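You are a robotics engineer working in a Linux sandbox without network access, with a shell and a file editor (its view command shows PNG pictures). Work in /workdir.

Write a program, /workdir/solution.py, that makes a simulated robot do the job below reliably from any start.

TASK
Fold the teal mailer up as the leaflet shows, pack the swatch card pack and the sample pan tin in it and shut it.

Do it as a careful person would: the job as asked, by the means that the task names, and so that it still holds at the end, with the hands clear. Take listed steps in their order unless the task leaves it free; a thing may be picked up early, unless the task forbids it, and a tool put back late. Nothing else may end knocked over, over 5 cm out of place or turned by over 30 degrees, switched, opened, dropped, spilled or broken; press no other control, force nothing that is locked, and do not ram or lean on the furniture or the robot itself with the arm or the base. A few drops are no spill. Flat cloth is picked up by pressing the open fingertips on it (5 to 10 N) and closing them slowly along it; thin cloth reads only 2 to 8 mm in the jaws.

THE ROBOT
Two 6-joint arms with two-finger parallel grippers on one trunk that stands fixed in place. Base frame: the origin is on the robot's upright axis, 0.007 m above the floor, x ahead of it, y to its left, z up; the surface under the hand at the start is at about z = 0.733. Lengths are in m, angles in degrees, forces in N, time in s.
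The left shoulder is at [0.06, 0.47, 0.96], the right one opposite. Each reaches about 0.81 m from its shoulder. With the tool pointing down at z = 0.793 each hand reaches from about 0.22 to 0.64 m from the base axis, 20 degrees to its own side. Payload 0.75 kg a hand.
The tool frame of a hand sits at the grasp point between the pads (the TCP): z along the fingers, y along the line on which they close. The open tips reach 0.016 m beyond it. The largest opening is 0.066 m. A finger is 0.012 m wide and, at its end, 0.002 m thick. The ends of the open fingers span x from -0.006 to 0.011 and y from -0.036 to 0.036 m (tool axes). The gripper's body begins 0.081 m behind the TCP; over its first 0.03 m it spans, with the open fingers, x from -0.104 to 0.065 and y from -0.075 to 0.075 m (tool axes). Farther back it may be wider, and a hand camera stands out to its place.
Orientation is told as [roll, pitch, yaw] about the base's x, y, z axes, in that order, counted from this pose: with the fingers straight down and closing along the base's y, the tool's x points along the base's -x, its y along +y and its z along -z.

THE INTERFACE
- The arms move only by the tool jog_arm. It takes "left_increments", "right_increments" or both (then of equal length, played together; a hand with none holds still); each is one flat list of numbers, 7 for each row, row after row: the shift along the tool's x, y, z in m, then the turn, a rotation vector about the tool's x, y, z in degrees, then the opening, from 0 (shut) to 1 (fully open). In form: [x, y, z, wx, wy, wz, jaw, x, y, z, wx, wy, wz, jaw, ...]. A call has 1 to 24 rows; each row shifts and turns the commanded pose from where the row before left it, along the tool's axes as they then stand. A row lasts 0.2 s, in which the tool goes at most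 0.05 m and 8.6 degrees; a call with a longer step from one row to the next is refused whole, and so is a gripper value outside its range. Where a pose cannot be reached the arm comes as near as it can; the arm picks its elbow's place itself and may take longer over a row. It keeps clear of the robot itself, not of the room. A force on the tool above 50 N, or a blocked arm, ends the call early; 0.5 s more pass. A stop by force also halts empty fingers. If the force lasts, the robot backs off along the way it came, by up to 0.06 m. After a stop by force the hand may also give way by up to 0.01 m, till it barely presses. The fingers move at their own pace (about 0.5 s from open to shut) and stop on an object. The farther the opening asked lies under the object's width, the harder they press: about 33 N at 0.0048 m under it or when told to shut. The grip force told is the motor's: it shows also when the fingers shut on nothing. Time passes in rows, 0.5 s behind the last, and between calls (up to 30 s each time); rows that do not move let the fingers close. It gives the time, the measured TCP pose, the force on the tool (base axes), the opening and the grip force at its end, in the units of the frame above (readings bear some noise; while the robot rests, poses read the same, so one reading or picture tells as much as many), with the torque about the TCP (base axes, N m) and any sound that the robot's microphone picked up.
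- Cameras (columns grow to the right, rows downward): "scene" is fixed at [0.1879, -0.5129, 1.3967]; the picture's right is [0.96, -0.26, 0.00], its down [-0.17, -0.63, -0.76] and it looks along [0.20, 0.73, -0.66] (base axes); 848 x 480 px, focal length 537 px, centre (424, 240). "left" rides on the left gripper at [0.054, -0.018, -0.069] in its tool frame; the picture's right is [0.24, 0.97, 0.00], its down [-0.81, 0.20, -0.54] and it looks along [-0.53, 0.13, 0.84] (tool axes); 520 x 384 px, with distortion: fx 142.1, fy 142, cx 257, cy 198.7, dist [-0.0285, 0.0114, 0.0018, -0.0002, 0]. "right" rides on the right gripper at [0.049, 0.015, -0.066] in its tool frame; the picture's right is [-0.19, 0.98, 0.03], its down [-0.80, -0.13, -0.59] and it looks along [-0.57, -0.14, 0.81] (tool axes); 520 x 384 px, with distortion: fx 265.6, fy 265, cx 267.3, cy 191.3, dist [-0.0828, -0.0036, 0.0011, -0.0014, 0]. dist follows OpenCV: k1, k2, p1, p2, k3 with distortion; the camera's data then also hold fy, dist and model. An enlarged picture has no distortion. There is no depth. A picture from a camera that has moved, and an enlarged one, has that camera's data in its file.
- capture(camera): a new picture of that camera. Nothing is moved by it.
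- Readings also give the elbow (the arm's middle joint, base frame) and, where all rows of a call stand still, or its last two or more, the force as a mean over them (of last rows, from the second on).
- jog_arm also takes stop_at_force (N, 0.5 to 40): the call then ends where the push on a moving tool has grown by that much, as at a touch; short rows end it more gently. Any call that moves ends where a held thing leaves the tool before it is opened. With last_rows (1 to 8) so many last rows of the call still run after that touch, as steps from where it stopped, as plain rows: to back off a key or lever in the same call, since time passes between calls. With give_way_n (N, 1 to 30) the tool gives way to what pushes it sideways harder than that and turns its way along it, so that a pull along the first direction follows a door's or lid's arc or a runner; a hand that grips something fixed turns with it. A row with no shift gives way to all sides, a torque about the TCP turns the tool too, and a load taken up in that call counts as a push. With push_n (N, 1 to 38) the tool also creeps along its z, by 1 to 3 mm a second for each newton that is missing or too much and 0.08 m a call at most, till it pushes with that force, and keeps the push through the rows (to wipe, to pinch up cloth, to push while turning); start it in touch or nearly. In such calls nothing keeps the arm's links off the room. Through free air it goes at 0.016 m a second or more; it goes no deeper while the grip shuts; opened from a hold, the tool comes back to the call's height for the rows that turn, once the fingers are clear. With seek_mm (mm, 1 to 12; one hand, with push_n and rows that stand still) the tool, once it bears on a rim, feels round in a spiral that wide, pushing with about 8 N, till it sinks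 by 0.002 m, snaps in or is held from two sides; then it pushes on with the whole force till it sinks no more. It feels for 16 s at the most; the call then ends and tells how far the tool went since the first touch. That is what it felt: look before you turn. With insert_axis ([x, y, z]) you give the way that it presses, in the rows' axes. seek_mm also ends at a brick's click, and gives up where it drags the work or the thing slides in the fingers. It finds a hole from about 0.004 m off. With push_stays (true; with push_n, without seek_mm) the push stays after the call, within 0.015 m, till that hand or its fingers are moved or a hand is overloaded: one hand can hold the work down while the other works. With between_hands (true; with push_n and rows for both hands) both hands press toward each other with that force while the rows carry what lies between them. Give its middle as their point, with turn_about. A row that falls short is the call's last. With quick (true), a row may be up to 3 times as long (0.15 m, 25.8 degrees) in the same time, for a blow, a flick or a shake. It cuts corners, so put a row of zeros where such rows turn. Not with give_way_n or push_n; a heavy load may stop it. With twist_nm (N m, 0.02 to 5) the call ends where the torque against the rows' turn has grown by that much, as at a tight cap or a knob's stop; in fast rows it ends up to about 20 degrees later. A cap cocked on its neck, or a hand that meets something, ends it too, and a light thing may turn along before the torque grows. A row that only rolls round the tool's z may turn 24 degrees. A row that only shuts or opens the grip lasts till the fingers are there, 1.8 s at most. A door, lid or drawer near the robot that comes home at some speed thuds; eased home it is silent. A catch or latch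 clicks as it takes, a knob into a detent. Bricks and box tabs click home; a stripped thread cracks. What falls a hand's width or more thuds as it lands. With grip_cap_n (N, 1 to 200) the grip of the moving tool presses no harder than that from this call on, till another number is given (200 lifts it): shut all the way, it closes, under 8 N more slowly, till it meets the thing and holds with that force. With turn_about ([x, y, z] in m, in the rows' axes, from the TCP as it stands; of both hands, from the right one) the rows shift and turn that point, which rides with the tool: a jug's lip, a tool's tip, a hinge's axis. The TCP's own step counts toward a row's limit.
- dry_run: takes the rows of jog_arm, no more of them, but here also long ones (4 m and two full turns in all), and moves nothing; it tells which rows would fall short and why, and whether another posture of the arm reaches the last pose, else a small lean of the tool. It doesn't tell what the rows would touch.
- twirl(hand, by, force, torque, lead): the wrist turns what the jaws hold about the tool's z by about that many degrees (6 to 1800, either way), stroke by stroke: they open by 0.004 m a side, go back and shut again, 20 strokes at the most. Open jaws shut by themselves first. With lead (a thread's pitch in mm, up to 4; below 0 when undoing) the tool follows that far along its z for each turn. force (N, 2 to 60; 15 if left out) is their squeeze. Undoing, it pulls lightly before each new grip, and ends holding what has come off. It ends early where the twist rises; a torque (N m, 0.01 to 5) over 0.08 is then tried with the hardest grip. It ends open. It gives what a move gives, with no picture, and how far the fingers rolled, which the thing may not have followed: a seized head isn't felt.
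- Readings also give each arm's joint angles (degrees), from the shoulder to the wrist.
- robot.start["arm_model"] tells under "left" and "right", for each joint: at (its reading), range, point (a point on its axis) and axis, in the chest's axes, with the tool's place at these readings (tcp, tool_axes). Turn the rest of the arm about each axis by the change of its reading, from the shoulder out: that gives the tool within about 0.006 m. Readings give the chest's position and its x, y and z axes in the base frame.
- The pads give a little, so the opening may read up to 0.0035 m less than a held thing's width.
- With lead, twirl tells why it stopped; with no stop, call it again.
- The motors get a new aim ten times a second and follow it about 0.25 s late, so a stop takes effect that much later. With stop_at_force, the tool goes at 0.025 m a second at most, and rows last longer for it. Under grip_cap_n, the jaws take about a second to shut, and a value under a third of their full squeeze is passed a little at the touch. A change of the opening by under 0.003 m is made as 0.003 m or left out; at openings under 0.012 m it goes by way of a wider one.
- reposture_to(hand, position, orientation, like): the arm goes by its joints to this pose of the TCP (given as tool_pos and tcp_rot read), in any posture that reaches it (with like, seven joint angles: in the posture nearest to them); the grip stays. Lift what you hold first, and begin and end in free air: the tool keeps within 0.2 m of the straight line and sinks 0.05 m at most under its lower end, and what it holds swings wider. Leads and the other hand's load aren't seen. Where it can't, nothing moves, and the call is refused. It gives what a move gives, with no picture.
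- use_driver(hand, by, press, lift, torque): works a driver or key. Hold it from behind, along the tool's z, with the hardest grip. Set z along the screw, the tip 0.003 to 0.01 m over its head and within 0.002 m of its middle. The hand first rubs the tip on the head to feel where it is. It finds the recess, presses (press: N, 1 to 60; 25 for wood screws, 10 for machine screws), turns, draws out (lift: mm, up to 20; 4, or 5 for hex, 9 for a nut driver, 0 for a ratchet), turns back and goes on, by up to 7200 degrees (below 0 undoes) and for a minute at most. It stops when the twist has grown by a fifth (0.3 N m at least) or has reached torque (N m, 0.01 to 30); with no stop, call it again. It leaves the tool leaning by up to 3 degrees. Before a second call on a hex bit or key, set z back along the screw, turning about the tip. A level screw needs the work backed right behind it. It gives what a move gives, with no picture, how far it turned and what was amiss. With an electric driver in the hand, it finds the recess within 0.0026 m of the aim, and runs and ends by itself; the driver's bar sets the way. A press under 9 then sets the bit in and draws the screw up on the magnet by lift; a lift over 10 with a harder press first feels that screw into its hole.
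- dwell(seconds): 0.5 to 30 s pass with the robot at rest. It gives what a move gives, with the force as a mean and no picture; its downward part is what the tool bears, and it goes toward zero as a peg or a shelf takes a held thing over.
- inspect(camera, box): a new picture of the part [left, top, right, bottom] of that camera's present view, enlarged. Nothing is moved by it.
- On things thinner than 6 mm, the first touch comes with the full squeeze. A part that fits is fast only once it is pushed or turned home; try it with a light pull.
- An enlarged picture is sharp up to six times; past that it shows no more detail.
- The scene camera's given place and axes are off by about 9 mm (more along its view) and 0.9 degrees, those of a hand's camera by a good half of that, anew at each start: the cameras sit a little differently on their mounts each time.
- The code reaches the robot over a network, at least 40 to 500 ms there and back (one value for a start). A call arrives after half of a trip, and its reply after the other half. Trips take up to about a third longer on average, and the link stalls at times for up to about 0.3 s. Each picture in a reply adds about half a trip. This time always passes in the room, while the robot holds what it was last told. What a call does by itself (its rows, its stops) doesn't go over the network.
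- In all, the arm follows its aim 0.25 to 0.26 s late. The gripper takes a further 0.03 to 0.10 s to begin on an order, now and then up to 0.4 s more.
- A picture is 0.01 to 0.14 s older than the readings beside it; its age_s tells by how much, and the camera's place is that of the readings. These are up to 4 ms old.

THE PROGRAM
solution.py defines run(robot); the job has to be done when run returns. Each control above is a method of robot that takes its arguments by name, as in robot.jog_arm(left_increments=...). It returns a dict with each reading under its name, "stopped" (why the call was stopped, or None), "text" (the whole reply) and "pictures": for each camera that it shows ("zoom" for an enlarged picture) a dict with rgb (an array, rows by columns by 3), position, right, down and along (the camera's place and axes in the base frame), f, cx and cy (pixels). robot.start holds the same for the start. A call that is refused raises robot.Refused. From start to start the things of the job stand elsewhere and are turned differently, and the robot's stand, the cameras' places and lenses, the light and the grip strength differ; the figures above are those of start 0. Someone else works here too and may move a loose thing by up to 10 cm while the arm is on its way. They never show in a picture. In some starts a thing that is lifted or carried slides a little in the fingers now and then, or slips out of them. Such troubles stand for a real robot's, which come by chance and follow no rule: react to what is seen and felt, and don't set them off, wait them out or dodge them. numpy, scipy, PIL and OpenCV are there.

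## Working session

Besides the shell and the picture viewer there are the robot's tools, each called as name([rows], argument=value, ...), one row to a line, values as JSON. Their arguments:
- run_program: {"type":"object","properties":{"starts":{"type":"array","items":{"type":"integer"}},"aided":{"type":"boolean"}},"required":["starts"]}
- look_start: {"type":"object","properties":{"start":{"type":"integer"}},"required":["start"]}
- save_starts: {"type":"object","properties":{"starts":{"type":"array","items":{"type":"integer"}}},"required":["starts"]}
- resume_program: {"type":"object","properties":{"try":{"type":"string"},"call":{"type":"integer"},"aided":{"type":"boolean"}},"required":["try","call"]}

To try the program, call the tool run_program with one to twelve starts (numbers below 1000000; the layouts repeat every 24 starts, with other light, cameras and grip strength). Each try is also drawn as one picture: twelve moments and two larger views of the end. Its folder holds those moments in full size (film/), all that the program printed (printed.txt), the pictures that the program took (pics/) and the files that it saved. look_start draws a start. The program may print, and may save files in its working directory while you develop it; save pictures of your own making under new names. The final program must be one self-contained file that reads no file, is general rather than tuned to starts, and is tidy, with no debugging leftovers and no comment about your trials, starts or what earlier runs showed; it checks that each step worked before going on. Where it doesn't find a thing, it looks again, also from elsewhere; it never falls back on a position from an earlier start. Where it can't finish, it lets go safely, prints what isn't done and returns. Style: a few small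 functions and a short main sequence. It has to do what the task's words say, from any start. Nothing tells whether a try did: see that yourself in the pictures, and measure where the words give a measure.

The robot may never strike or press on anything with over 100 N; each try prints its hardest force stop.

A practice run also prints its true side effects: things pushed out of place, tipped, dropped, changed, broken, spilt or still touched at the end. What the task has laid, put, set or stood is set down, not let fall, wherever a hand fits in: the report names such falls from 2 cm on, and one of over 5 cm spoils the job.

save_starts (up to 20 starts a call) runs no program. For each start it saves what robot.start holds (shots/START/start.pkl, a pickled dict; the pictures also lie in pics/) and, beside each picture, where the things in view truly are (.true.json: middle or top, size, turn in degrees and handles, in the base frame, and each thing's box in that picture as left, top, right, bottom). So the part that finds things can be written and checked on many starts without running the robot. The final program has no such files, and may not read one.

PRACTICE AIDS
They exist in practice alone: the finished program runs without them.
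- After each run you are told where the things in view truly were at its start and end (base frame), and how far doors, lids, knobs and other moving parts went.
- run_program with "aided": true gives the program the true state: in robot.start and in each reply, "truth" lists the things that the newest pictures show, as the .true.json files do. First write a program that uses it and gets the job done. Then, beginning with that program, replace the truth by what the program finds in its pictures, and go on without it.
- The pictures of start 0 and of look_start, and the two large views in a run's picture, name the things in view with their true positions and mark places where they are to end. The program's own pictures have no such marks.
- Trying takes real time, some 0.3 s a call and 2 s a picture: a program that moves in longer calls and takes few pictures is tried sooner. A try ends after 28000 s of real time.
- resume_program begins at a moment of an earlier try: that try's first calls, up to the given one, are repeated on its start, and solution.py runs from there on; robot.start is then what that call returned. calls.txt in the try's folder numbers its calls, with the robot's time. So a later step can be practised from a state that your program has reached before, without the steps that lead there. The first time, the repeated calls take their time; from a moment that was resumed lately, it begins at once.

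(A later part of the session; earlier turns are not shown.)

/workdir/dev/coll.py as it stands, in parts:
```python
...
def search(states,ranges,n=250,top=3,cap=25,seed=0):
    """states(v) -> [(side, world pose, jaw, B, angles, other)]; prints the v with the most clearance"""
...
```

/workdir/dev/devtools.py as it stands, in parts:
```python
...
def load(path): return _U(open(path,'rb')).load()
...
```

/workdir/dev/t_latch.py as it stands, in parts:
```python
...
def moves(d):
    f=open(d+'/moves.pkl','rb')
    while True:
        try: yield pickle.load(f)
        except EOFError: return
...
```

```bash
cd /workdir && for n in 5 16 7 12; do echo == $n; awk '/\[catch_edge\]|\[raise_side\]|\[press\]/{p=1} /\[look\]|\[travel\]|\[crease/{p=0} p' runs/071_start$n/log.txt | head -0; grep -n -A6 -B3 'raise_side' runs/071_start$n/log.txt | cut -d- -f2- | cut -c1-140 | head -24; done
```

```text
== 5
434 R(175 -27 7) e(0 -1 2) F(0 2 -1) w66 box(0 -1 0 y0 t0) 
435 R(160 -30 8) e(13 4 1) F(22 -11 16) w66 box(0 -1 0 y0 t0) 
436 R(160 -30 12) e(11 4 -3) F(14 -1 -3) w66 box(-1 0 0 y0 t0) 
27 116) e(0 1 0) F(7 -5 2) w66 box(-1 0 0 y0 t0) Rinn=69 Rout=71 Rtop=12
441 R(183 -27 121) e(-1 -2 1) F(-3 6 -4) w66 box(-1 0 0 y0 t0) Rinn=40 Rtop=1
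443 R(128 9 213) e(-1 1 1) F(3 -7 -1) w66 box(-1 0 0 y0 t0) Rout=20
# 444 work R q92/87 Rout=20 Rinn=40
445 [catch_edge] R(175 -27 60) e(0 -3 0) F(5 -5 2) w66 box(1 -1 0 y-1 t0) 
446 R(175 -27 17) e(-3 -2 -1) F(-2 2 3) w66 box(1 -1 0 y0 t0) 
447 R(175 -27 17) e(1 1 0) F(-1 2 3) w66 box(1 -1 0 y0 t0) 
-
454 R(175 -27 7) e(3 -1 2) F(-1 5 3) w66 box(1 -1 0 y0 t0) 
455 R(160 -30 8) e(15 4 1) F(26 -11 17) w66 box(1 -1 0 y0 t0) 
456 R(160 -30 12) e(0 1 1) F(1 -1 -5) w66 box(1 -1 0 y0 t0) Rout=20
27 116) e(2 1 -1) F(7 -5 2) w66 box(1 -1 0 y0 t0) Rbe=89 Rinn=53 Rout=87 Rtop=5
461 R(183 -27 121) e(1 -1 0) F(-4 7 -4) w66 box(1 -1 0 y0 t0) Rinn=40 Rout=50 Rtop=2
463 R(128 9 213) e(1 1 -1) F(3 -8 -1) w66 box(1 -1 0 y0 t0) Rbe=86
# 464 work R q91/78 Rout=50
466 [crease_top] R(190 0 60) e(1 -1 0) F(-1 2 2) w0 box(1 -1 0 y0 t0) 
467 R(150 0 40) e(1 0 -2) F(4 -5 4) w0 box(1 -1 0 y0 t0) 
468 R(150 0 40) e(-1 -1 0) F(4 -6 2) w0 box(1 -1 0 y0 t0) 
== 16
384 R(175 -27 8) e(0 0 2) F(-3 4 -4) w66 box(-1 0 0 y0 t0) 
385 R(160 -30 8) e(12 5 1) F(20 -8 11) w66 box(-1 0 0 y0 t0) 
386 R(160 -30 13) e(11 5 -3) F(11 3 -3) w66 box(-1 0 0 y0 t0) 
27 116) e(-1 1 3) F(6 -5 2) w66 box(-1 0 0 y0 t0) Rinn=44 Rtop=3
391 R(183 -27 121) e(0 1 0) F(-4 6 -5) w66 box(-1 0 0 y0 t0) Rinn=25
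393 R(130 16 215) e(-1 2 4) F(3 -7 0) w66 box(-1 1 0 y0 t0) 
# 394 work R q92/93 d [-2 0 0] Rtop=3(-3) Rinn=25(-3)
395 [catch_edge] R(175 -27 60) e(-2 0 1) F(4 -5 2) w66 box(2 0 0 y0 t0) 
396 R(175 -27 17) e(1 -1 1) F(1 1 3) w66 box(2 0 0 y0 t0) 
397 R(175 -27 17) e(0 -1 -2) F(0 2 3) w66 box(2 0 0 y0 t0) 
-
404 R(175 -27 8) e(-1 0 2) F(-2 6 0) w66 box(2 0 0 y0 t0) 
405 R(160 -30 8) e(3 4 2) F(11 -6 8) w66 box(2 0 0 y0 t0) 
406 R(160 -30 13) e(-3 3 1) F(-2 2 -6) w66 box(2 0 0 y0 t0) Rtop=5
27 116) e(0 2 3) F(6 -5 4) w66 box(1 0 0 y1 t0) Rbe=86 Rinn=53 Rout=79 Rtop=16
411 R(183 -27 121) e(-1 0 -3) F(-4 6 -5) w66 box(1 0 0 y1 t0) Rinn=29 Rout=44 Rtop=6
413 R(130 16 215) e(-1 2 1) F(3 -7 0) w66 box(1 0 0 y1 t0) Rbe=85
# 414 work R q84/83 Rout=44 Rtop=6(-6) Rinn=29(+7)
416 [crease_top] R(190 0 60) e(0 -2 -1) F(0 1 3) w0 box(1 -1 0 y0 t0) 
417 R(150 0 40) e(-1 0 2) F(3 -3 4) w0 box(1 -1 0 y0 t0) 
418 R(150 0 40) e(0 2 -1) F(4 -5 4) w0 box(1 -1 0 y0 t0) 
== 7
353 R(175 -27 8) e(-1 -1 2) F(-2 3 -2) w66 box(-1 0 0 y0 t0) 
354 R(160 -30 8) e(11 5 1) F(20 -8 12) w66 box(-1 0 0 y0 t0) 
355 R(160 -30 13) e(11 4 -3) F(14 1 -5) w66 box(-1 0 0 y0 t0) 
27 116) e(2 1 -1) F(9 -5 2) w66 box(-1 0 0 y0 t0) Rbe=90 Rfe=90 Rinn=12 Rout=90 Rtop=31
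360 R(183 -27 121) e(-1 -1 0) F(-2 5 -4) w66 box(-1 0 0 y0 t0) Rfe=88 Rinn=1 Rtop=16
362 R(129 15 215) e(0 0 1) F(4 -7 0) w66 box(-1 0 0 y0 t0) Rbe=84 Rout=51
# 363 work R q80/78 Rout=51 Rtop=16(-16) Rinn=1(+36)
365 [crease_top] R(190 0 60) e(0 -2 -1) F(-1 1 3) w0 box(1 0 0 y0 t0) 
366 R(150 0 40) e(-1 0 1) F(3 -4 4) w0 box(1 0 0 y0 t0) 
367 R(150 0 40) e(0 1 1) F(4 -4 3) w0 box(1 0 0 y0 t0) 
-
426 L(-175 -27 7) e(-1 0 2) F(2 5 -2) w66 box(0 0 0 y0 t0) 
427 L(-160 -30 8) e(-12 6 1) F(-21 -9 13) w66 box(0 0 0 y0 t0) 
428 L(-160 -30 12) e(-12 6 -4) F(-13 4 -4) w66 box(0 0 0 y0 t0) front=89
32 -27 116) e(0 4 2) F(-5 -5 2) w66 box(0 0 1 y0 t0) Linn=45 Lout=8 Ltop=15
433 L(-183 -27 121) e(0 1 0) F(4 6 -5) w66 box(0 1 1 y0 t0) Linn=23
435 L(-129 13 214) e(-1 4 3) F(-3 -7 -1) w66 box(0 1 1 y0 t0) 
# 436 work L q89/89 Lout=8(-5) Ltop=15(-15) Linn=23(-6)
437 [catch_edge] L(-175 -27 60) e(0 -1 0) F(-1 -1 3) w66 box(-1 0 1 y0 t1) Lout=0 Ltop=-2
438 L(-175 -27 17) e(1 -1 0) F(0 2 3) w66 box(-1 0 1 y0 t1) 
439 L(-175 -27 17) e(0 0 0) F(1 1 3) w66 box(-1 0 1 y0 t1) 
-
443 L(-175 -27 8) e(0 0 2) F(4 7 -3) w66 box(-1 0 1 y0 t0) 
444 L(-159 -30 8) e(-1 4 1) F(-7 -6 4) w66 box(-2 0 1 y0 t0) Ltop=1
== 12
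397 R(175 -27 8) e(-1 -1 2) F(-4 7 -2) w66 box(0 0 0 y0 t0) 
398 R(160 -30 8) e(11 4 1) F(20 -8 13) w66 box(-1 0 0 y0 t0) front=87
399 R(160 -30 13) e(11 5 -2) F(13 -1 -6) w66 box(-2 0 0 y0 t0) 
27 116) e(3 2 0) F(8 -6 3) w66 box(-1 1 0 y0 t0) Rbe=90 Rinn=12 Rout=90 Rtop=32 back=83
404 R(183 -27 121) e(-1 0 -1) F(-4 6 -4) w66 box(-1 1 0 y0 t0) Rinn=1 Rout=51 Rtop=16
406 R(132 24 218) e(0 1 1) F(-1 0 -5) w66 box(-1 1 0 y0 t0) Rbe=84
# 407 work R q90/90 Rout=51 Rtop=16(-16) Rinn=1(+16)
409 [crease_top] R(190 0 60) e(0 -1 -1) F(0 2 3) w0 box(1 0 0 y0 t0) 
410 R(150 0 40) e(-2 0 1) F(3 -6 4) w0 box(1 0 0 y0 t0) 
411 R(150 0 40) e(0 0 0) F(4 -4 4) w0 box(1 0 0 y0 t0) 
-
474 L(-175 -27 7) e(0 0 2) F(1 2 4) w66 box(0 -1 0 y0 t0) 
475 L(-159 -30 8) e(-11 5 1) F(-18 -7 13) w66 box(1 -1 0 y0 t0) 
476 L(-159 -30 12) e(-11 6 -3) F(-12 1 -5) w66 box(1 0 0 y0 t0) 
32 -27 116) e(-1 2 1) F(-6 -5 2) w66 box(1 0 0 y0 t0) Linn=13 Lout=40 Ltop=68
481 L(-183 -27 121) e(0 -1 -1) F(3 5 -4) w66 box(1 0 0 y0 t0) Linn=5 Ltop=39
483 L(-129 13 214) e(-1 1 1) F(-3 -7 0) w66 box(1 0 0 y0 t0) 
# 484 work L q89/83 front=89 Lout=40(+3) Ltop=39(-39) Linn=5(+28)
486 [crease_top] L(-190 0 60) e(0 -1 -3) F(0 1 3) w0 box(-1 0 0 y0 t1) Lout=36
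487 L(-150 0 40) e(0 1 0) F(-2 -5 3) w0 box(-1 0 0 y0 t1) 
489 L(-81 0 72) e(0 2 1) F(-5 -5 3) w0 box(-1 0 0 y0 t0) Lbe=89 Lfe=89 Lout=82 Ltop=48
```

```bash
cd /workdir && cat src/l_holds.py src/m_main.py src/f_walls.py
```

```text
# ---------------------------------------------------------------- holding the mailer for the other hand

def hold_flat(job, s):
    """Holds the mailer down by a flat side panel."""
    T = tip([128, 0, CARD], lean(42, 0, 90))
    let_go(job)
    if job.angles["back"] < 60:
        set_out(job)
    job.holder, job.way_out = s, [pose(3 * Z) @ T, pose(50 * Z) @ T]
    job.press(s, T, 10, 60)
    job.look(-s)
    return norm((job.hand(s) - T)[:3, 3]) < 15


def hold_front(job, s, x=22, slant=38, height=42, entry=88):
    """Pinches the front wall, sets it upright, draws the mailer back if it has strayed and presses it down."""
    def at(angle, up):
        return panel_poses({"front": angle})["front"] @ tip([x, -51.5 - up, CARD / 2], tool([-sin(slant), cos(slant), 0], Z))

    let_go(job)
    job.look(s)
    out = pose(52 * (cos(entry) - cos(job.angles["front"])) * Y)
    way = [at(entry, height + 6)] + [pose(offset) @ at(entry, 77) for offset in ([0, 0, 0], [45, -18, 12], [115, -20, 25])]
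    job.travel(s, way[-1], 56)
    job.go(s, [way[2], out @ way[1]])
    job.holder, job.way_out = s, [at(88, height), *way]
    job.go(s, [out @ way[0], at(88, height)])
    job.settle(s, at(88, height))
    job.grip(s, 0)
    job.frame = laid(*np.clip(place_of(job.frame), *WORKPLACE), job.frame[2, 3])
    job.go(s, [at(88, height), at(88, height - 6)], step=5)
    job.look(-s, {"front": 88})
    return norm((job.hand(s) - at(88, height))[:3, 3]) < 8


def hold_middle(job, s):
    """Pinches the front wall in between the wings."""
    return hold_front(job, s, 10, 8, 36, 76)


def hold_lid(job, s):
    """Pushes the lid half down by the root of its tuck flap, and spreads the fingers over both."""
    job.travel(s, ASIDE, OPEN)
    job.look(-s)
    lid, tuck = min(job.angles["lid"], AJAR), min(job.angles["tuck"], 70)
    T, jaw = straddle(lid, tuck, 16)
    job.travel(s, pose([150, 0, 35]) @ T, jaw)
    job.go(s, [pose(30 * Z) @ T, pose(5 * Z) @ T])
    job.holder, job.way_out = s, [pose(offset) @ straddle(AJAR, 75)[0] for offset in (70 * Z, [150, 0, 70])]
    job.follow(s, [straddle(turn, tuck + 10, 16, -1) for turn in sweep(lid, AJAR)], step=3)
    job.follow(s, [straddle(AJAR, 75, gap=-1)], step=2)
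    job.look(-s, {"lid": AJAR, "tuck": 73})
    if job.angles["lid"] > 40:
        return True
    for side in (s, -s):  # a wing has come down on a side wall
        work(job, (hold_middle, side), (fold_wing, -side, 158))
    return False


def let_go(job):
    if s := job.holder:
        job.holder = 0
        job.go(s, job.way_out[0])
        job.grip(s, max(50, job.rig.arms[s].jaw))
        job.go(s, job.way_out[1:])
        job.travel(s, ASIDE, OPEN)


def free_hands(job):
    """Puts back a thing that is being carried and takes both hands off the mailer."""
    for s in (1, -1):
        if holds_item(job, s):
            job.shift(s, max(85 - job.hand(s)[2, 3], 0) * Z, step=8)
            job.rig.travel(s, pose(60 * Z) @ job.origin, 0)
            set_down(job, s, job.origin, 60 * Z)
        if s != job.holder:
            job.rig.withdraw(s)
    let_go(job)


def work(job, hold, *steps):
    """Does steps under a hold, if any; each is (function, arguments...). After a mishap it frees the hands, looks and goes on."""
    steps = list(steps)
    for attempt in range(4):
        try:
            if attempt:
                free_hands(job)
                job.look_round()
                job.look(-hold[1] if hold else 1, unsure=True)
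            if hold:
                insist(job, *hold)
            while steps:
                insist(job, *steps[0])
                del steps[0]
            return let_go(job)
        except Trouble:
            if attempt == 3:
                raise


# ---------------------------------------------------------------- the job

def fold_walls(job):
    work(job, (hold_flat, 1), (start_wall, -1, "back"))
    work(job, (hold_flat, 1), (start_wall, -1, "front"), (overbend_wall, -1, "front"), (overbend_wall, -1, "back"),
         (fold_ear, -1, "back"), (fold_ear, -1, "front"))


def fold_sides(job):
    work(job, (hold_front, -1), (fold_ear, 1, "back"), (fold_ear, 1, "front"), (stand_back_wall, 1), (raise_side, 1), (roll_side, 1))
    work(job, (hold_front, 1), (raise_side, -1), (roll_side, -1))


def pack(job):
    work(job, None, (pack_items,))


def crease_lid(job):
    work(job, (hold_front, -1), (fold_tuck,), (fold_wing, 1))
    work(job, (hold_middle, 1), (fold_wing, -1))


def shut(job):
    for _ in range(3):
        work(job, (hold_lid, 1), (tuck_in, 1))
        job.wait(10)
        job.look(1, {"lid": 90, "tuck": 88})
        if job.angles["lid"] > 85:
            return
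    raise Trouble("the lid doesn't stay shut")


STAGES = [fold_walls, fold_sides, pack, crease_lid, shut]


def run(robot):
    job, undone = Job(Rig(robot), np.eye(4)), list(STAGES)
    try:
        job.frame = survey(job.rig)
        while undone:
            undone[0](job)
            del undone[0]
    except (Trouble, robot.Refused) as trouble:
        print("Stopped: %s. Not done: %s." % (trouble, ", ".join(stage.__name__.replace("_", " ") for stage in undone)))
    with suppress(Trouble, robot.Refused):
        free_hands(job)


# ---------------------------------------------------------------- the front and back walls

END = {"front": -1, "back": 1}


def ear_grip(wall, angle, ear, slant, flip):
    """The hand's pose with a wall's ear between its fingers, which slant in from the ear's top corner."""
    R = tool([-cos(slant), -END[wall] * sin(slant), 0], flip * Z)
    name = wall + " ear", 1
    return panel_poses({wall: angle, name: ear})[name] @ tip([98, END[wall] * 90, CARD / 2], R)


def lift_ear(job, s, wall):
    """Bends a flat ear up by its edge, so that a finger fits under it."""
    at = catch_edge(job, s, np.array([80, END[wall] * 76, CARD / 2]), 47)
    job.go(s, [at(turn, -1, 9) for turn in sweep(10, 45)], step=3)
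    job.wait(10)
    job.go(s, [at(40, 2), at(35, 15)], step=4)
    job.look(s, {(wall + " ear", s): 20})


def start_wall(job, s, wall):
    """Lifts a wall's ear off the table, pinches it and raises the wall by it."""
    def grip(a, ear):
        return ear_grip(wall, a, ear, slant, 1)

    y, (slant, angle, ear) = END[wall] * 90, {"back": (15, 79, 28), "front": (8, 60, 56)}[wall]
    lift_ear(job, s, wall)
    R = grip(0, 50)[:3, :3]
    job.travel(s, tip([137, y, 40], R, -20), 40)
    job.settle(s, tip([137, y, 5], R, -20))
    job.follow(s, [(tip([80 + r * cos(a), y, CARD / 2 + r * sin(a)], R, -jaw / 2), jaw)
                   for a, r, jaw in ((4, 40, 40), (15, 36, 36), (25, 30, 30), (35, 24, 24), (45, 18, 20))], step=5)
    job.go(s, [grip(0, 50)] * 3, 0)
    job.go(s, [grip(a, np.interp(a, [10, angle], [50, ear])) for a in sweep(0, angle)], step=5, turn=3)
    job.wait(20)
    job.go(s, [grip(0.8 * angle, 15 + ear / 2), grip(0.57 * angle, 30)], step=5, turn=3)
    job.grip(s, 20)
    job.go(s, grip(0.57 * angle, 30) @ pose(-50 * Z))
    job.look(s, {wall: 0.53 * angle, (wall + " ear", s): 27})
    return job.angles[wall] > 20


def overbend_wall(job, s, wall, angle=155):
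    """Cranks a raised wall over to an angle by its ear and holds it there, so that its crease takes a set."""
    def grip(a):
        return ear_grip(wall, a, np.interp(a, [now, max(105, now + 5), 130], [ear, -5, -22]), 37, -END[wall])

    now, ear = job.angles[wall], job.angles[wall + " ear", s]
    job.travel(s, grip(now) @ pose(-50 * Z), 24)
    job.settle(s, grip(now))
    job.grip(s, 0)
    job.go(s, [grip(a) for a in sweep(now, 120)], step=5, turn=3)
    job.go(s, [grip(a) for a in sweep(120, angle)], step=5, turn=3)
    job.wait(30)
    job.go(s, grip(angle))
    job.go(s, [grip(a) for a in sweep(angle, 105)] + [ear_grip(wall, 90, -8, 37, -END[wall])], step=5, turn=3)
    job.grip(s, 24)
    job.go(s, ear_grip(wall, 90, -8, 37, -END[wall]) @ pose(-50 * Z))
    job.look(s, {wall: 85, (wall + " ear", s): -4, (wall + " ear", -s): -10})
    return job.angles[wall] > 76
```

```bash
cd /workdir && cat > dev/t_raise.py <<'E'
import sys,pickle,glob,re
sys.path.insert(0,'dev')
import numpy as np
def recs(p):
    f=open(p,'rb')
    while True:
        try: yield pickle.load(f)
        except EOFError: return
for d in sys.argv[1:]:
    log={int(l.split()[0]):l for l in open(d+'/log.txt') if l[0].isdigit()}
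    prev=None
    for tag,paths,hands,b,a in recs(d+'/moves.pkl'):
        n,w=tag.split(); n=int(n); w=w.split(':')[0]
        if w=='raise_side':
            s=list(paths)[0]; A=a[1]; t='o%.0f t%.0f i%.0f'%tuple(A[k,s] for k in('outer','top','inner'))
            if prev!='raise_side':
                e=lambda k:re.search(r'e\(.*?\) F\(.*?\)',log[k]).group(0)
                B=b[1]
                print('\n',d.split('/')[-1],'RL'[s<0],n,'from o%.0f t%.0f i%.0f'%tuple(B[k,s] for k in('outer','top','inner')),e(n-2),e(n-1),end=' | ')
            print(t,end=' | ')
        prev=w
E
python3 dev/t_raise.py runs/071_* | cut -c1-200
```

```text
Traceback (most recent call last):
  File "/workdir/dev/t_raise.py", line 19, in <module>
    print('\n',d.split('/')[-1],'RL'[s<0],n,'from o%.0f t%.0f i%.0f'%tuple(B[k,s] for k in('outer','top','inner')),e(n-2),e(n-1),end=' | ')
                                                                                                                   ~^^^^^
  File "/workdir/dev/t_raise.py", line 17, in <lambda>
    e=lambda k:re.search(r'e\(.*?\) F\(.*?\)',log[k]).group(0)
                                              ~~~^^^
KeyError: 447
```

```bash
cd /workdir && sed -i 's/e(n-2),e(n-1)/*[e(k) for k in sorted(k for k in log if k<n)[-2:]]/' dev/t_raise.py && python3 dev/t_raise.py runs/071_* | cut -c1-200
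```

```text
 071_start1 R 449 from o0 t0 i-0 e(12 5 1) F(21 -10 15) e(12 5 -3) F(11 2 -2) | o90 t29 i12 | o90 t15 i2 | o90 t15 i2 | 
 071_start1 L 522 from o0 t-0 i-0 e(-12 6 1) F(-23 -10 18) e(-11 5 -3) F(-14 0 -3) | o7 t40 i18 | o7 t29 i4 | o7 t29 i4 | 
 071_start1 L 539 from o6 t29 i4 e(-11 3 1) F(-19 -8 12) e(2 2 4) F(2 2 -5) | o15 t38 i8 | o15 t38 i5 | o15 t38 i5 | 
 071_start1 L 558 from o8 t30 i5 e(-12 5 1) F(-20 -8 14) e(2 2 3) F(1 1 -4) | o16 t38 i5 | o16 t31 i5 | o16 t31 i5 | 
 071_start1 L 615 from o8 t31 i5 e(-13 5 1) F(-22 -11 17) e(2 3 3) F(2 1 -5) | o15 t39 i5 | o15 t32 i5 | o15 t32 i5 | 
 071_start1 L 633 from o9 t32 i5 e(-13 5 1) F(-23 -10 17) e(1 1 2) F(1 -1 -5) | o15 t39 i5 | o15 t34 i5 | o15 t34 i5 | 
 071_start1 L 650 from o9 t34 i5 e(-15 3 1) F(-29 -14 21) e(3 2 3) F(2 3 -5) | o15 t39 i5 | o15 t35 i5 | o15 t35 i5 | 
 071_start1 L 707 from o10 t35 i5 e(-5 1 1) F(-5 -3 3) e(2 2 3) F(2 3 -4) | o15 t40 i5 | o15 t35 i5 | o15 t35 i5 | 
 071_start1 L 725 from o10 t35 i5 e(-14 3 1) F(-25 -12 17) e(1 2 2) F(2 1 -6) | o15 t39 i5 | o15 t35 i5 | o15 t35 i5 | 
 071_start1 L 742 from o10 t35 i5 e(-6 3 1) F(-10 -4 8) e(1 2 3) F(2 3 -5) | o14 t40 i5 | o14 t35 i5 | o14 t35 i5 | 
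 071_start1 L 796 from o10 t35 i5 e(-12 5 1) F(-23 -10 15) e(3 3 3) F(1 3 -5) | o16 t40 i5 | o16 t36 i5 | o16 t36 i5 | 
 071_start1 L 814 from o10 t36 i5 e(-13 4 1) F(-26 -13 20) e(2 3 1) F(1 1 -5) | o15 t41 i5 | o15 t36 i5 | o15 t36 i5 | 
 071_start1 L 834 from o10 t36 i5 e(-15 4 1) F(-28 -14 20) e(3 3 4) F(3 1 -5) | o14 t42 i5 | o14 t36 i5 | o14 t36 i5 | 
 071_start12 R 402 from o1 t0 i-0 e(11 4 1) F(20 -8 13) e(11 5 -2) F(13 -1 -6) | o90 t32 i12 | o51 t16 i1 | o51 t16 i1 | 
 071_start12 L 479 from o0 t-0 i-0 e(-11 5 1) F(-18 -7 13) e(-11 6 -3) F(-12 1 -5) | o40 t68 i13 | o40 t39 i5 | o40 t39 i5 | 
 071_start14 R 397 from o1 t0 i-0 e(11 6 1) F(19 -10 12) e(11 6 -3) F(10 4 -5) | o90 t30 i12 | o90 t15 i1 | o90 t15 i1 | 
 071_start14 L 468 from o0 t-0 i-0 e(-11 6 1) F(-20 -9 14) e(-11 5 -3) F(-13 -1 -4) | o8 t38 i16 | o8 t38 i2 | o8 t38 i2 | 
 071_start14 L 486 from o0 t23 i4 e(-5 5 1) F(-12 -4 13) e(2 3 -1) F(0 1 -5) | o55 t50 i12 | o55 t27 i4 | o55 t27 i4 | 
 071_start16 R 389 from o0 t-0 i0 e(12 5 1) F(20 -8 11) e(11 5 -3) F(11 3 -3) | o0 t3 i44 | o0 t3 i25 | o0 t3 i25 | 
 071_start16 R 409 from o1 t5 i25 e(3 4 2) F(11 -6 8) e(-3 3 1) F(-2 2 -6) | o79 t16 i53 | o44 t6 i29 | o44 t6 i29 | 
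 071_start17 R 387 from o0 t0 i-0 e(12 5 1) F(21 -10 15) e(12 5 -3) F(12 2 -4) | o90 t30 i12 | o90 t15 i1 | o51 t15 i1 | 
 071_start17 L 464 from o0 t-0 i-0 e(-11 5 1) F(-20 -8 13) e(-11 5 -3) F(-11 2 -5) | o43 t17 i64 | o43 t8 i36 | o43 t8 i36 | 
 071_start20 R 405 from o1 t0 i-0 e(11 6 1) F(21 -8 12) e(11 6 -3) F(13 0 -4) | o90 t30 i12 | o90 t15 i1 | o90 t15 i1 | 
 071_start20 R 422 from o63 t18 i2 e(1 7 5) F(10 -7 11) e(-1 5 3) F(1 1 -3) | o90 t35 i10 | o51 t18 i1 | o51 t18 i1 | 
 071_start20 L 495 from o1 t-0 i-0 e(-12 5 1) F(-18 -6 10) e(-12 5 -2) F(-11 2 -4) | o90 t30 i12 | o90 t15 i1 | o90 t15 i1 | 
 071_start21 R 386 from o1 t1 i-0 e(15 3 1) F(26 -13 19) e(11 3 -3) F(13 -2 -4) | o90 t31 i12 | o90 t16 i1 | o90 t16 i1 | 
 071_start21 L 453 from o0 t-0 i-0 e(-12 5 1) F(-20 -10 13) e(-12 4 -4) F(-11 2 -5) | o8 t15 i45 | o8 t15 i26 | o8 t15 i26 | 
 071_start21 L 469 from o3 t-1 i26 e(-1 0 1) F(-5 -5 3) e(1 1 0) F(-1 0 -6) | o53 t11 i59 | o53 t1 i33 | o53 t1 i33 | 
 071_start4 R 427 from o1 t0 i-0 e(12 3 1) F(23 -11 19) e(10 5 -2) F(12 3 -4) | o0 t25 i17 | o0 t25 i3 | o0 t25 i3 | 
 071_start4 R 443 from o0 t25 i3 e(3 2 1) F(10 -5 7) e(-2 2 0) F(-1 1 -6) | o66 t68 i14 | o67 t39 i6 | o67 t39 i6 | 
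 071_start4 R 460 from o16 t36 i5 e(11 4 1) F(13 -7 10) e(0 1 2) F(-1 0 -5) | o75 t60 i10 | o42 t39 i6 | o42 t39 i6 | 
 071_start4 L 535 from o1 t-0 i-0 e(-13 3 1) F(-27 -15 21) e(-10 6 -2) F(-14 0 -3) | o43 t17 i65 | o43 t7 i37 | o43 t7 i37 | 
 071_start4 L 555 from o18 t7 i37 e(-14 4 1) F(-26 -14 20) e(3 3 3) F(2 2 -4) | o87 t11 i50 | o87 t7 i37 | o87 t7 i37 | 
 071_start5 R 439 from o0 t-0 i0 e(13 4 1) F(22 -11 16) e(11 4 -3) F(14 -1 -3) | o71 t12 i69 | o71 t1 i40 | o20 t1 i40 | 
 071_start5 R 459 from o20 t1 i39 e(15 4 1) F(26 -11 17) e(0 1 1) F(1 -1 -5) | o87 t5 i53 | o50 t2 i40 | o50 t2 i40 | 
 071_start6 R 364 from o1 t1 i-0 e(12 4 1) F(19 -9 13) e(10 4 -2) F(12 -1 -4) | o90 t29 i12 | o90 t15 i1 | o90 t15 i1 | 
 071_start6 L 435 from o0 t-0 i-0 e(-12 5 1) F(-26 -10 16) e(-12 4 -3) F(-13 2 -3) | o44 t11 i70 | o44 t1 i41 | o44 t1 i41 | 
 071_start6 L 455 from o21 t1 i39 e(-1 1 1) F(-5 -4 4) e(4 4 4) F(6 6 -4) | o60 t5 i55 | o60 t2 i41 | o60 t2 i41 | 
 071_start7 R 358 from o1 t0 i-0 e(11 5 1) F(20 -8 12) e(11 4 -3) F(14 1 -5) | o90 t31 i12 | o90 t16 i1 | o51 t16 i1 | 
 071_start7 L 431 from o0 t-0 i-0 e(-12 6 1) F(-21 -9 13) e(-12 6 -4) F(-13 4 -4) | o8 t15 i45 | o8 t15 i23 | o8 t15 i23 | 
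 071_start7 L 448 from o1 t2 i28 e(-1 4 1) F(-7 -6 4) e(3 4 1) F(1 2 -5) | o58 t11 i51 | o58 t1 i28 | o58 t1 i28 | 
 071_start9 R 450 from o0 t0 i-0 e(10 5 1) F(20 -9 13) e(10 5 -4) F(11 1 -5) | o90 t28 i12 | o90 t14 i1 | o90 t14 i1 | 
 071_start9 L 524 from o0 t-0 i-0 e(-11 5 1) F(-23 -9 16) e(-10 6 -3) F(-11 1 -5) | o90 t31 i12 | o90 t16 i1 | o90 t16 i1 | 
```

```bash
cd /workdir; cat src/i_items.py; grep -n "" runs/071_start9/steps.txt | cut -c1-200 | sed -n '1,12p;34,50p'; grep -A7 -m2 '\[push\]' runs/071_start9/log.txt | cut -c1-120
```

```text
# ---------------------------------------------------------------- the things to pack

CLASP = tip([0, 2, 5], rot(17 * X) @ tool(-Z, X))  # the hand round a thing's long sides, in the thing's frame


def room(s, T, mailer):
    """How much a hand has to spare on its way down to a pose, at the robot and at these points of the mailer."""
    def spare(T):
        points = carry(inv(T), mailer)[:, None]
        return min(slack(s, T), np.maximum(HAND[:, 0] - points, points - HAND[:, 1]).max(2).min())
    return min(spare(pose(z * Z) @ T) for z in (0, 35, 70))


def best_clasp(place, mailer):
    """(room, side, pose) of the best way to take a thing that lies at this pose."""
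    options = [(s, place @ laid(0, 0, turn, 0) @ CLASP) for s in (1, -1) for turn in (0, 180)]
    return max(((room(s, T, mailer), s, T) for s, T in options), key=lambda option: option[0])


def push(job, item):
    """Pushes a thing that can't be taken where it lies toward the middle of the nearer arm's reach."""
    def stroke(heading, tilt, turn):
        frame = laid(x, y, heading, job.frame[2, 3])
        behind = abs(frame[:3, 0] @ item.pose[:3, :2]) @ [0.34, 0.5] * item.length
        return [frame @ tip([along - behind, 0, 7], rot(tilt * Y) @ rot(turn * Z) @ DOWN) for along in (-8 - max(tilt, 0) / 3, 45)]

    rig, (x, y, _) = job.rig, place_of(item.pose)
    s = 1 if y < 0 else -1
    options = product(atan2(-330 * s - y, 400 - x) + np.arange(-45, 46, 15), (0, 15, 25, 35, 42), (0, 180))
    first, last = max((stroke(*option) for option in options), key=lambda way: min(room(s, T, mailer_of(job)) for T in way))
    rig.travel(s, first @ pose(-90 * Z), 24, parked(s))
    rig.settle(s, pose(22 * Z) @ first)
    rig.move({s: [first, last, blend(last, first, 0.15), pose(50 * Z) @ last]}, step=5)


def mailer_of(job):
    return cloud(job.frame, job.angles)


def pick(job, item):
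    """Lifts a thing by its long sides. Gives the hand's side, or None if it has to be looked for anew."""
    rig = job.rig
    spare, s, T = best_clasp(item.pose, mailer_of(job))
    if spare < 0:
        return push(job, item)
    rig.travel(s, pose(70 * Z) @ T, OPEN, parked(s))
    rig.settle(s, pose(35 * Z) @ T)
    seen = fit_item(rig.look(s), [place_of(item.pose)], job.frame[2, 3])
    if seen.match > 0.45 and norm(seen.pose - item.pose) < 12:
        T = job.origin = seen.pose @ inv(item.pose) @ T
        rig.move({s: [pose(20 * Z) @ T, T]}, step=5)
        job.grip(s, 0, grip_cap_n=14)
        if not 34 < job.grip(s, 0) < 58:
            job.grip(s, OPEN, grip_cap_n=200)
    rig.move({s: pose(42 * Z) @ T}, step=8)
    return s if holds_item(job, s) else None


def holds_item(job, s):
    return job.rig.arms[s].jaw == 0 and job.rig.arms[s].width > 34


def set_down(job, s, T, way_up):
    job.rig.move({s: [pose(-Z) @ T] * 2}, step=5)
    job.grip(s, job.rig.arms[s].width + 9)
    job.rig.move({s: pose(way_up) @ T}, step=8, grip_cap_n=200)


def shove(job, s, start, end):
    """Pushes a thing along the mailer's floor, away from the hand's side."""
    def at(x, z):
        return pose([x, 2, z]) @ CLASP
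    job.go(s, at(start, 75), 0)
    job.go(s, [at(start, 5), at(end, 5), at(end + 5, 5), at(end + 5, 80)], step=5)


def put_in(job, s, packed):
    """Sets the thing in a hand down in the mailer, beside those at these x."""
    width = job.rig.arms[s].width + 1
    T = pose([np.copysign(47 - width / 2, -s * packed[0] if packed else -1), 4, CARD]) @ CLASP
    job.shift(s, 45 * Z, step=12)
    job.rig.travel(s, job.world(s, pose([100, -12, 85]) @ T)[0], 0, job.world(s, pose([270, -20, 100]) @ T)[0])
    job.go(s, pose([0, -12, 80]) @ T, step=12)
    job.settle(s, pose(68 * Z) @ T)
    if holds_item(job, s):
        set_down(job, s, job.world(s, T)[0], [-8, 0, 80])
        if not packed:
            shove(job, s, width - 33, width - 62)
    job.shift(s, [30, -17, 10], [190, -17, 30])


def look_for_items(job):
    for offset in (0, 70, -60, 150):
        views = job.look_round(offset=offset)
        if len(job.items) == 2:
            return views
    raise Trouble("one of the things to pack wasn't found")


def pack_items(job):
    """Packs things till both are seen to lie in the mailer."""
    for _ in range(8):
        look_for_items(job)
        places = [place_of(inv(job.frame) @ item.pose) for item in job.items]
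        outside = [item for item, (x, y, _) in zip(job.items, places) if abs(x) > 80 or abs(y) > 50]
        if not outside:
            return True
        job.look(1)
        job.rig.travel(1, parked(1), OPEN)
        if s := pick(job, max(outside, key=lambda item: item.length)):
            put_in(job, s, [x for x, y, _ in places if abs(x) <= 80 and abs(y) <= 50])
    return False


1:CK fold_walls 35 t107
2:48 set_out round [313 32 -107] err [-1 0 0] [443 251 -86]88 [213 -364 178]80
3:74 set_out round [313 32 -107] err [-1 0 0] [472 330 2]85 [213 -364 178]80
4:77 set_out L q90
5:120 set_out round [342 16 -90] err [0 0 0] [472 330 2]85 [213 -364 178]80
6:130 work L q94
7:145 start_wall L q95 Lbe=29
8:162 work L q93 back=39
9:180 set_out round [350 24 -91] err [2 1 0] [472 330 2]85 [213 -364 178]80
10:184 set_out L q91
11:249 set_out round [356 17 -91] err [1 1 0] [472 330 2]85 [213 -364 178]80
12:253 set_out L q91
34: !! 550 heard: click
35:556 roll_side L q88/89 Lbe=89(-4) Ltop=81(-31) Linn=99(-37)
36:565 roll_side L q88/85 d [2 -1 -1] Lbe=89(-4) Ltop=94(-5) Linn=85(+14)
37:CK pack 571 t1857
38:584 pack_items round [389 4 -89] err [0 2 0] [472 330 2]85 [213 -364 178]80
39:587 work R q88
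40:626 pack_items round [391 4 -90] err [-1 2 0] [402 -34 99]87 [213 -364 178]80
41:629 work R q88
42: !! 632 right hand out of reach, : row 4 (row 4: the arm would meet the robot's body; short by 0.011 m and 0.0 degrees)
43:632 free_hands a pose was out of reach @pick:1248 push:1235
44:650 pack round [390 3 -90] err [0 2 0] [402 -44 99]86 [213 -364 178]80
45:653 pack R q88 Rinn=90(+6) Linn=85(+5)
46:666 pack_items round [390 4 -90] err [-1 2 0] [402 -34 99]86 [213 -364 178]80
47:669 work R q90
48: !! 672 right hand out of reach, : row 4 (row 4: the arm would meet the robot's body; short by 0.012 m and 0.0 degrees)
49:672 free_hands a pose was out of reach @pick:1248 push:1235
50:690 pack round [390 4 -90] err [-1 2 0] [402 -34 98]87 [213 -364 178]80
631 [push] R(368 -163 74) e(-2 -2 -2) F(0 2 3) w24 box(1 -1 0 y0 t0) 
#  !! 632 right hand out of reach, : row 4 (row 4: the arm would meet the robot's body; short by 0.011 m and 0.0 degrees
632 R(365 -202 46) e(0 0 0) F(0 2 4) w24 box(1 -1 0 y0 t0) 
# 632 free_hands a pose was out of reach @pick:1248 push:1235
633 [free_hands] R(365 -202 46) e(0 0 -5) F(1 0 3) w44 box(1 -1 0 y0 t0) 
634 R(368 -162 130) e(1 -2 -9) F(-1 -2 -5) w44 box(1 -1 0 y0 t0) 
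635 R(404 -93 256) e(0 0 -8) F(0 1 -3) w66 box(1 -1 0 y0 t0) 
636 L(-397 -90 257) e(0 3 -2) F(2 6 2) w66 box(1 -1 0 y0 t0) 
--
671 [push] R(369 -162 74) e(-1 -2 -1) F(1 2 3) w24 box(1 -1 0 y0 t0) 
#  !! 672 right hand out of reach, : row 4 (row 4: the arm would meet the robot's body; short by 0.012 m and 0.0 degrees
672 R(366 -201 46) e(0 0 0) F(0 2 4) w24 box(1 -1 0 y0 t0) 
# 672 free_hands a pose was out of reach @pick:1248 push:1235
673 [free_hands] R(366 -201 46) e(0 -2 -4) F(0 0 3) w44 box(1 -1 0 y0 t0) 
674 R(370 -161 130) e(1 -2 -9) F(0 0 -6) w44 box(1 -1 0 y0 t0) 
675 R(404 -92 256) e(1 -1 -9) F(0 1 -3) w66 box(1 -1 0 y0 t0) 
676 L(-396 -91 258) e(0 3 -2) F(2 5 3) w66 box(1 -1 0 y0 t0) 
```

```bash
cd /workdir && cat src/d_robot.py
```

```text
# ---------------------------------------------------------------- moving the arms

OPEN = 66.0
SAG = 3.3 * Z  # of an arm that was told to stay where it is
ERROR_SPREAD = np.array([1.5, 1, 1, 3, 2, 3, 2, 2, 2, 0.4, 0.4, 0.4, 5, 5, 5, 1, 1, 1])


def lead(q, way):
    """How far the soft joints must be commanded beyond q against their weight and friction."""
    fore = FOREARM * sin(q[1] + q[2]) + 70 * sin(q[1] + q[2] + q[4])
    reach = fore + UPPER_ARM[0] * cos(q[1]) + UPPER_ARM[2] * sin(q[1])
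    friction = np.array([0.15, 0.57 + 0.00124 * reach, 0.47, 0.14, 0.23, 0.14])
    return friction * way - [0, 0.0027 * reach - 0.62, 0.0008 * fore, 0, 0.2, 0]


class Trouble(Exception):
    """A step can't be done."""


class Arm:
    """One arm: what it was told, where it should be, and how its readings differ from the truth."""

    def __init__(self, name, side, start):
        self.name, self.side = name, side
        self.error = np.zeros(18)  # joint offsets, the foot's pose, the camera's pose
        self.way = np.zeros(6)  # which way each joint last turned
        self.jaw = 1000 * start[name + "_gripper_width"]
        self.read(start)
        self.aim = self.reading
        self.lens = View(start["pictures"][name])
        self.mount = inv(self.reading) @ self.lens.told
        self.command = pose(self.reading[:3, 3] + SAG, DOWN)

    def read(self, reply):
        self.reading = read_pose(reply, self.name)
        self.force = np.array(reply.get(self.name + "_mean force", reply[self.name + "_force"]))
        self.width = 1000 * reply[self.name + "_gripper_width"]

    def foot(self, error):
        return pose(shoulder(self.side)) @ nudge(error[6:12]) @ pose(-shoulder(self.side))

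    def true_pose(self, reading, error):
        return self.foot(error) @ forward(self.side, inverse(self.side, reading) + error[:6])

    def camera_pose(self, view, error):
        return self.true_pose(view.reading, error) @ inv(view.reading) @ view.told @ nudge(error[12:])

    def now(self):
        return self.true_pose(self.reading, self.error)

    def joints(self, T):
        return inverse(self.side, inv(self.foot(self.error)) @ T) - self.error[:6]

    def row(self, T, jaw):
        """The row that takes the tool to the true pose T, leading each joint by its friction."""
        q = self.joints(T)
        self.way = np.clip(self.way + (q - self.joints(self.aim)) / 0.1, -1, 1)
        step = inv(self.command) @ forward(self.side, q + lead(q, self.way))
        step = blend(np.eye(4), step, 1 / max(1, norm(step[:3, 3]) / 49, norm(rotvec(step[:3, :3])) / 8.5))
        self.command, self.aim, self.jaw = self.command @ step, T, jaw
        return [float(v) for v in (*step[:3, 3] / 1000, *rotvec(step[:3, :3]), np.clip(jaw / OPEN, 0, 1))]

    def restart(self):
        self.command, self.aim, self.way = pose(SAG) @ self.reading, self.now(), np.zeros(6)

    def trim(self, gain):
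        """Takes up a part of what the hand, in free air, is off its aim."""
        now = self.now()
        turn = rot(gain * rotvec(now[:3, :3] @ self.aim[:3, :3].T))
        self.command = pose((self.command + gain * (now - self.aim))[:3, 3], turn @ self.command[:3, :3])


class Rig:
    """Both arms and the cameras."""

    def __init__(self, robot):
        self.robot = robot
        self.arms = {1: Arm("right", 1, robot.start), -1: Arm("left", -1, robot.start)}
        self.scene_error = np.zeros(6)
        self.clicked = False

    def play(self, paths, **options):
        """Runs side -> [(pose, jaw), ...], one entry a row."""
        count, first = max(map(len, paths.values())), 0
        while first < count:
            rows = {self.arms[s].name + "_increments":
                    [v for k in range(first, min(count, first + 24)) for v in self.arms[s].row(*path[min(k, len(path) - 1)])]
                    for s, path in paths.items()}
            self.reply = self.robot.jog_arm(**rows, **options)
            self.clicked |= "click" in self.reply["text"]
            for arm in self.arms.values():
                arm.read(self.reply)
            stop = self.reply["stopped"] or "out of reach" in self.reply["text"] and "a pose was out of reach"
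            if stop:
                paths = {s: paths.get(s, [(arm.aim, arm.jaw)]) for s, arm in self.arms.items()}
                for arm in self.arms.values():
                    arm.restart()
                if "left the tool" not in stop:
                    raise Trouble(stop)
            first += int(re.search(r"row (\d+)", stop)[1]) if stop else 24

    def move(self, goals, jaws=None, step=18.0, turn=5.0, **options):
        """Takes hands through side -> pose or list of poses, in step with each other."""
        jaws = jaws or {}
        goals = {**{s: self.arms[s].aim for s in jaws}, **goals}
        routes = {s: [self.arms[s].aim, *np.reshape(g, (-1, 4, 4))] for s, g in goals.items()}
        paths = {s: [] for s in routes}
        for k in range(1, max(map(len, routes.values()))):
            legs = {s: (r[min(k - 1, len(r) - 1)], r[min(k, len(r) - 1)]) for s, r in routes.items()}
            count = 1 + int(max(max(norm((B - A)[:3, 3]) / step, norm(rotvec(A[:3, :3].T @ B[:3, :3])) / turn)
                                for A, B in legs.values()))
            for s, (A, B) in legs.items():
                paths[s] += [(blend(A, B, (i + 1) / count), jaws.get(s, self.arms[s].jaw)) for i in range(count)]
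        return self.play(paths, **options)

    def travel(self, side, goal, jaw, via=None):
        """Takes a hand through free air by its joints, so that it can turn far without meeting their ends.

        It does most of its rolling at the pose via."""
        arm = self.arms[side]
        stops = [arm.joints(arm.aim), arm.joints(goal)]
        if via is not None:
            middle = arm.joints(via)
            stops[1:1] = [np.r_[middle[:5], np.clip(q[5] + (q[3] - middle[3]) * cos((q[4] + middle[4]) / 2), -165, 165)] for q in stops]
        steps = np.vstack([np.linspace(a, b, 2 + int(abs(b - a).max() / 4))[1:] for a, b in zip(stops, stops[1:])])
        self.move({side: [arm.true_pose(forward(side, q), arm.error) for q in steps] + [goal] * 2}, {side: jaw}, step=25, turn=6.5)
        arm.trim(0.6)

    def settle(self, side, goal, within=1.3):
        """Goes to a pose in free air, and comes at it anew while the soft joints fall short of it."""
        arm = self.arms[side]
        self.move({side: [goal] * 2})
        for gain in (0.8, 0.6, 0.5, 0.4):
            if norm((arm.now() - goal)[:3, 3]) < within:
                break
            arm.trim(gain)
            short = arm.true_pose(forward(side, arm.joints(goal) - np.copysign(0.25, arm.way)), arm.error)
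            self.move({side: [short, short, blend(short, goal, 0.5), goal, goal]})

    def touch(self, side, goal, depth=0.0):
        """Lowers the hand to goal and up to 12 mm on, till it sinks no more; leaves it aimed depth mm under that touch."""
        arm = self.arms[side]
        self.move({side: goal}, step=4)
        for _ in range(6):
            before = arm.now()[2, 3]
            self.move({side: pose(-2 * Z) @ arm.aim})
            if before - arm.now()[2, 3] < 0.4 and (arm.now() - arm.aim)[2, 3] > 3 and arm.force[2] > 6:
                break
        touched = arm.now()
        self.move({side: pose((touched[2, 3] - depth - arm.aim[2, 3]) * Z) @ arm.aim})
        return touched

    def withdraw(self, side):
        """Lets go of what a hand pinches, draws it back and parks it."""
        arm = self.arms[side]
        with suppress(Trouble):
            self.move({side: [arm.now()] * 3}, {side: min(arm.width + 20, OPEN) if arm.width > 1 else 0}, grip_cap_n=200)
            if arm.aim[2, 3] < 930:
                self.move({side: pose(40 * Z) @ arm.aim @ pose(-60 * Z)}, step=10)
        self.travel(side, parked(side), OPEN)

    def look(self, side, points=()):
        """A picture from a hand's camera, enlarged to these points if any are given."""
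        arm = self.arms[side]
        uv, seen = arm.lens.pixels(carry(inv(arm.now() @ arm.mount @ nudge(arm.error[12:])), np.reshape(points, (-1, 3))))
        if not seen.any():
            view = arm.lens = View(self.robot.capture(camera=arm.name)["pictures"][arm.name])
        else:
            box = [int(v) for v in (*np.maximum(uv[seen].min(0) - 12, 0), *np.minimum(uv[seen].max(0) + 12, arm.lens.size))]
            view = View(self.robot.inspect(camera=arm.name, box=box)["pictures"]["zoom"])
        view.side, view.reading = side, arm.reading
        view.pose = arm.camera_pose(view, arm.error)
        return view

    def look_from_scene(self):
        view = View(self.robot.capture(camera="scene")["pictures"]["scene"])
        view.side, view.pose = 0, view.told @ nudge(self.scene_error)
        return view

    def overview(self, table, sides, offset):
        """Pictures of the whole table from the scene camera and from raised hands, offset mm farther apart."""
        for s in sides:
            self.travel(s, parked(s), OPEN)
        views = [self.look_from_scene()]
        for pitch in (-20, 2, 25):
            self.move({s: [pose([330, -s * (230 + offset), table + 300], rot(pitch * Y) @ DOWN)] * 3 for s in sides}, step=25)
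            views += [self.look(s) for s in sides]
        self.move({s: parked(s) for s in sides}, step=25)
        return views

    def calibrate(self, sightings, blank):
        """Fits the errors of arms and cameras to [(view, pose of the blank in it, covariance)]; gives the blank's pose."""
        floor = np.diag([0.4, 0.4, 0.4, 0.1, 0.1, 0.1]) ** 2
        weights = [np.linalg.cholesky(inv(cov + floor * abs(view.side))).T for view, _, cov in sightings]
        spread = np.r_[100, 100, 15, 20, 9, 9, 15, 0.9, 0.9, 0.9, ERROR_SPREAD, ERROR_SPREAD]

        def unpack(v):
            return blank @ nudge([*v[:3], 0, 0, v[3]]), v[4:10], {1: v[10:28], -1: v[28:]}

        def misfit(v):
            placed, scene_error, errors = unpack(v)
            parts = [v / spread]
            for (view, seen, _), weight in zip(sightings, weights):
                s = view.side
                camera = self.arms[s].camera_pose(view, errors[s]) if s else view.told @ nudge(scene_error)
                off = seen @ inv(placed) @ camera
                parts.append(weight @ np.r_[off[:3, 3], rotvec(off[:3, :3])])
            return np.concatenate(parts)

        first = np.r_[np.zeros(4), self.scene_error, self.arms[1].error, self.arms[-1].error]
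        result = least_squares(misfit, first, x_scale=spread, loss="soft_l1", f_scale=3, max_nfev=15)
        placed, self.scene_error, errors = unpack(result.x)
        for s, arm in self.arms.items():
            q = arm.joints(arm.aim)
            arm.error = errors[s]
            arm.aim = arm.true_pose(forward(s, q), arm.error)
        return placed


def tool(z, y):
    """Orientation with the fingers along z, closing along y as nearly as may be."""
    x = unit(np.cross(y, z))
    return np.c_[x, np.cross(unit(z), x), unit(z)]


HAND = np.array([[(-20, -56, -36), (18, 56, -18)], [(-27, -59, -74), (27, 59, -36)], [(-20, -75, -105), (20, 75, -74)],
                 [(20, -30, -100), (63, 30, -73)], [(-116, -25, -139), (20, 25, -90)], [(-35, -35, -220), (35, 35, -135)]])  # boxes
HAND_POINTS = np.array([point for low, high in HAND for point in product(*np.linspace(low, high, 3).T)])


def slack(side, T):
    """How far (mm or degrees) an open hand at this pose is from the ends of the joints, the arm's foot and the platform."""
    q, points = inverse(side, T), carry(T, HAND_POINTS)
    return min(67 - q[1], q[2] - 22, 170 - max(abs(q[2:])), q[4] - 10, 122 - q[4],
               norm((points - shoulder(side))[:, :2], axis=1).min() - 95, (points[:, ::2] - [177, 837]).max(1).min())


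def parked(side):
    return pose([300, -400 * side, 1010], DOWN)


def in_reach(side, T):
    """The pose, drawn toward the hand's parking place as far as its arm needs."""
    way = (parked(side) - T)[:3, 3] * [1, 1, 0]
    return max((pose(u * way) @ T for u in np.arange(0, 0.8, 0.03)), key=lambda T: min(slack(side, T), 2))


def survey(rig):
    """Finds the flat blank and calibrates both arms and the cameras on it."""
    def sight(view, doubt):
        fit = fit_blank(view, blank, doubt)
        return [(view, *fit)] if fit else []

    views = [View(picture) for picture in rig.robot.start["pictures"].values()]
    for offset in (0, 80, None):
        blank = search_mailer(views, {}, product(range(260, 570, 40), range(-320, 330, 40), range(0, 360, 15)), 742)
        sightings = []
        for s in (1, -1):
            rig.travel(-s, parked(-s), OPEN)
            middle = carry(blank, [0, 40, 0])
            spot = np.array([np.clip(middle[0], 340, 420), -s * max(-s * middle[1], -30), middle[2]])
            for dx, dy, height, roll, pitch, yaw in ((0, 60, 190, 0, 0, 0), (30, 40, 120, 40, 0, 0), (0, 0, 100, 15, -25, 40),
                                                     (-30, 0, 90, 35, 0, 90), (40, 80, 110, -10, 15, 130), (50, 20, 100, 10, 20, 50)):
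                R = rot(s * roll * X) @ rot(pitch * Y) @ rot(s * yaw * Z) @ DOWN
                rig.travel(s, in_reach(s, pose(spot + [dx, -s * dy, 0] - height * R[:, 2], R)), OPEN)
                sightings += sight(rig.look(s), 10)
            rig.travel(s, parked(s), OPEN)
            blank = rig.calibrate(sightings, blank)
        if all(sum(view.side == s for view, *_ in sightings) > 3 for s in (1, -1)):
            return rig.calibrate(sightings + sight(rig.look_from_scene(), 3), blank)
        if offset is None:
            raise Trouble("the flat mailer wasn't found")
        views = rig.overview(742, (1, -1), offset)
```

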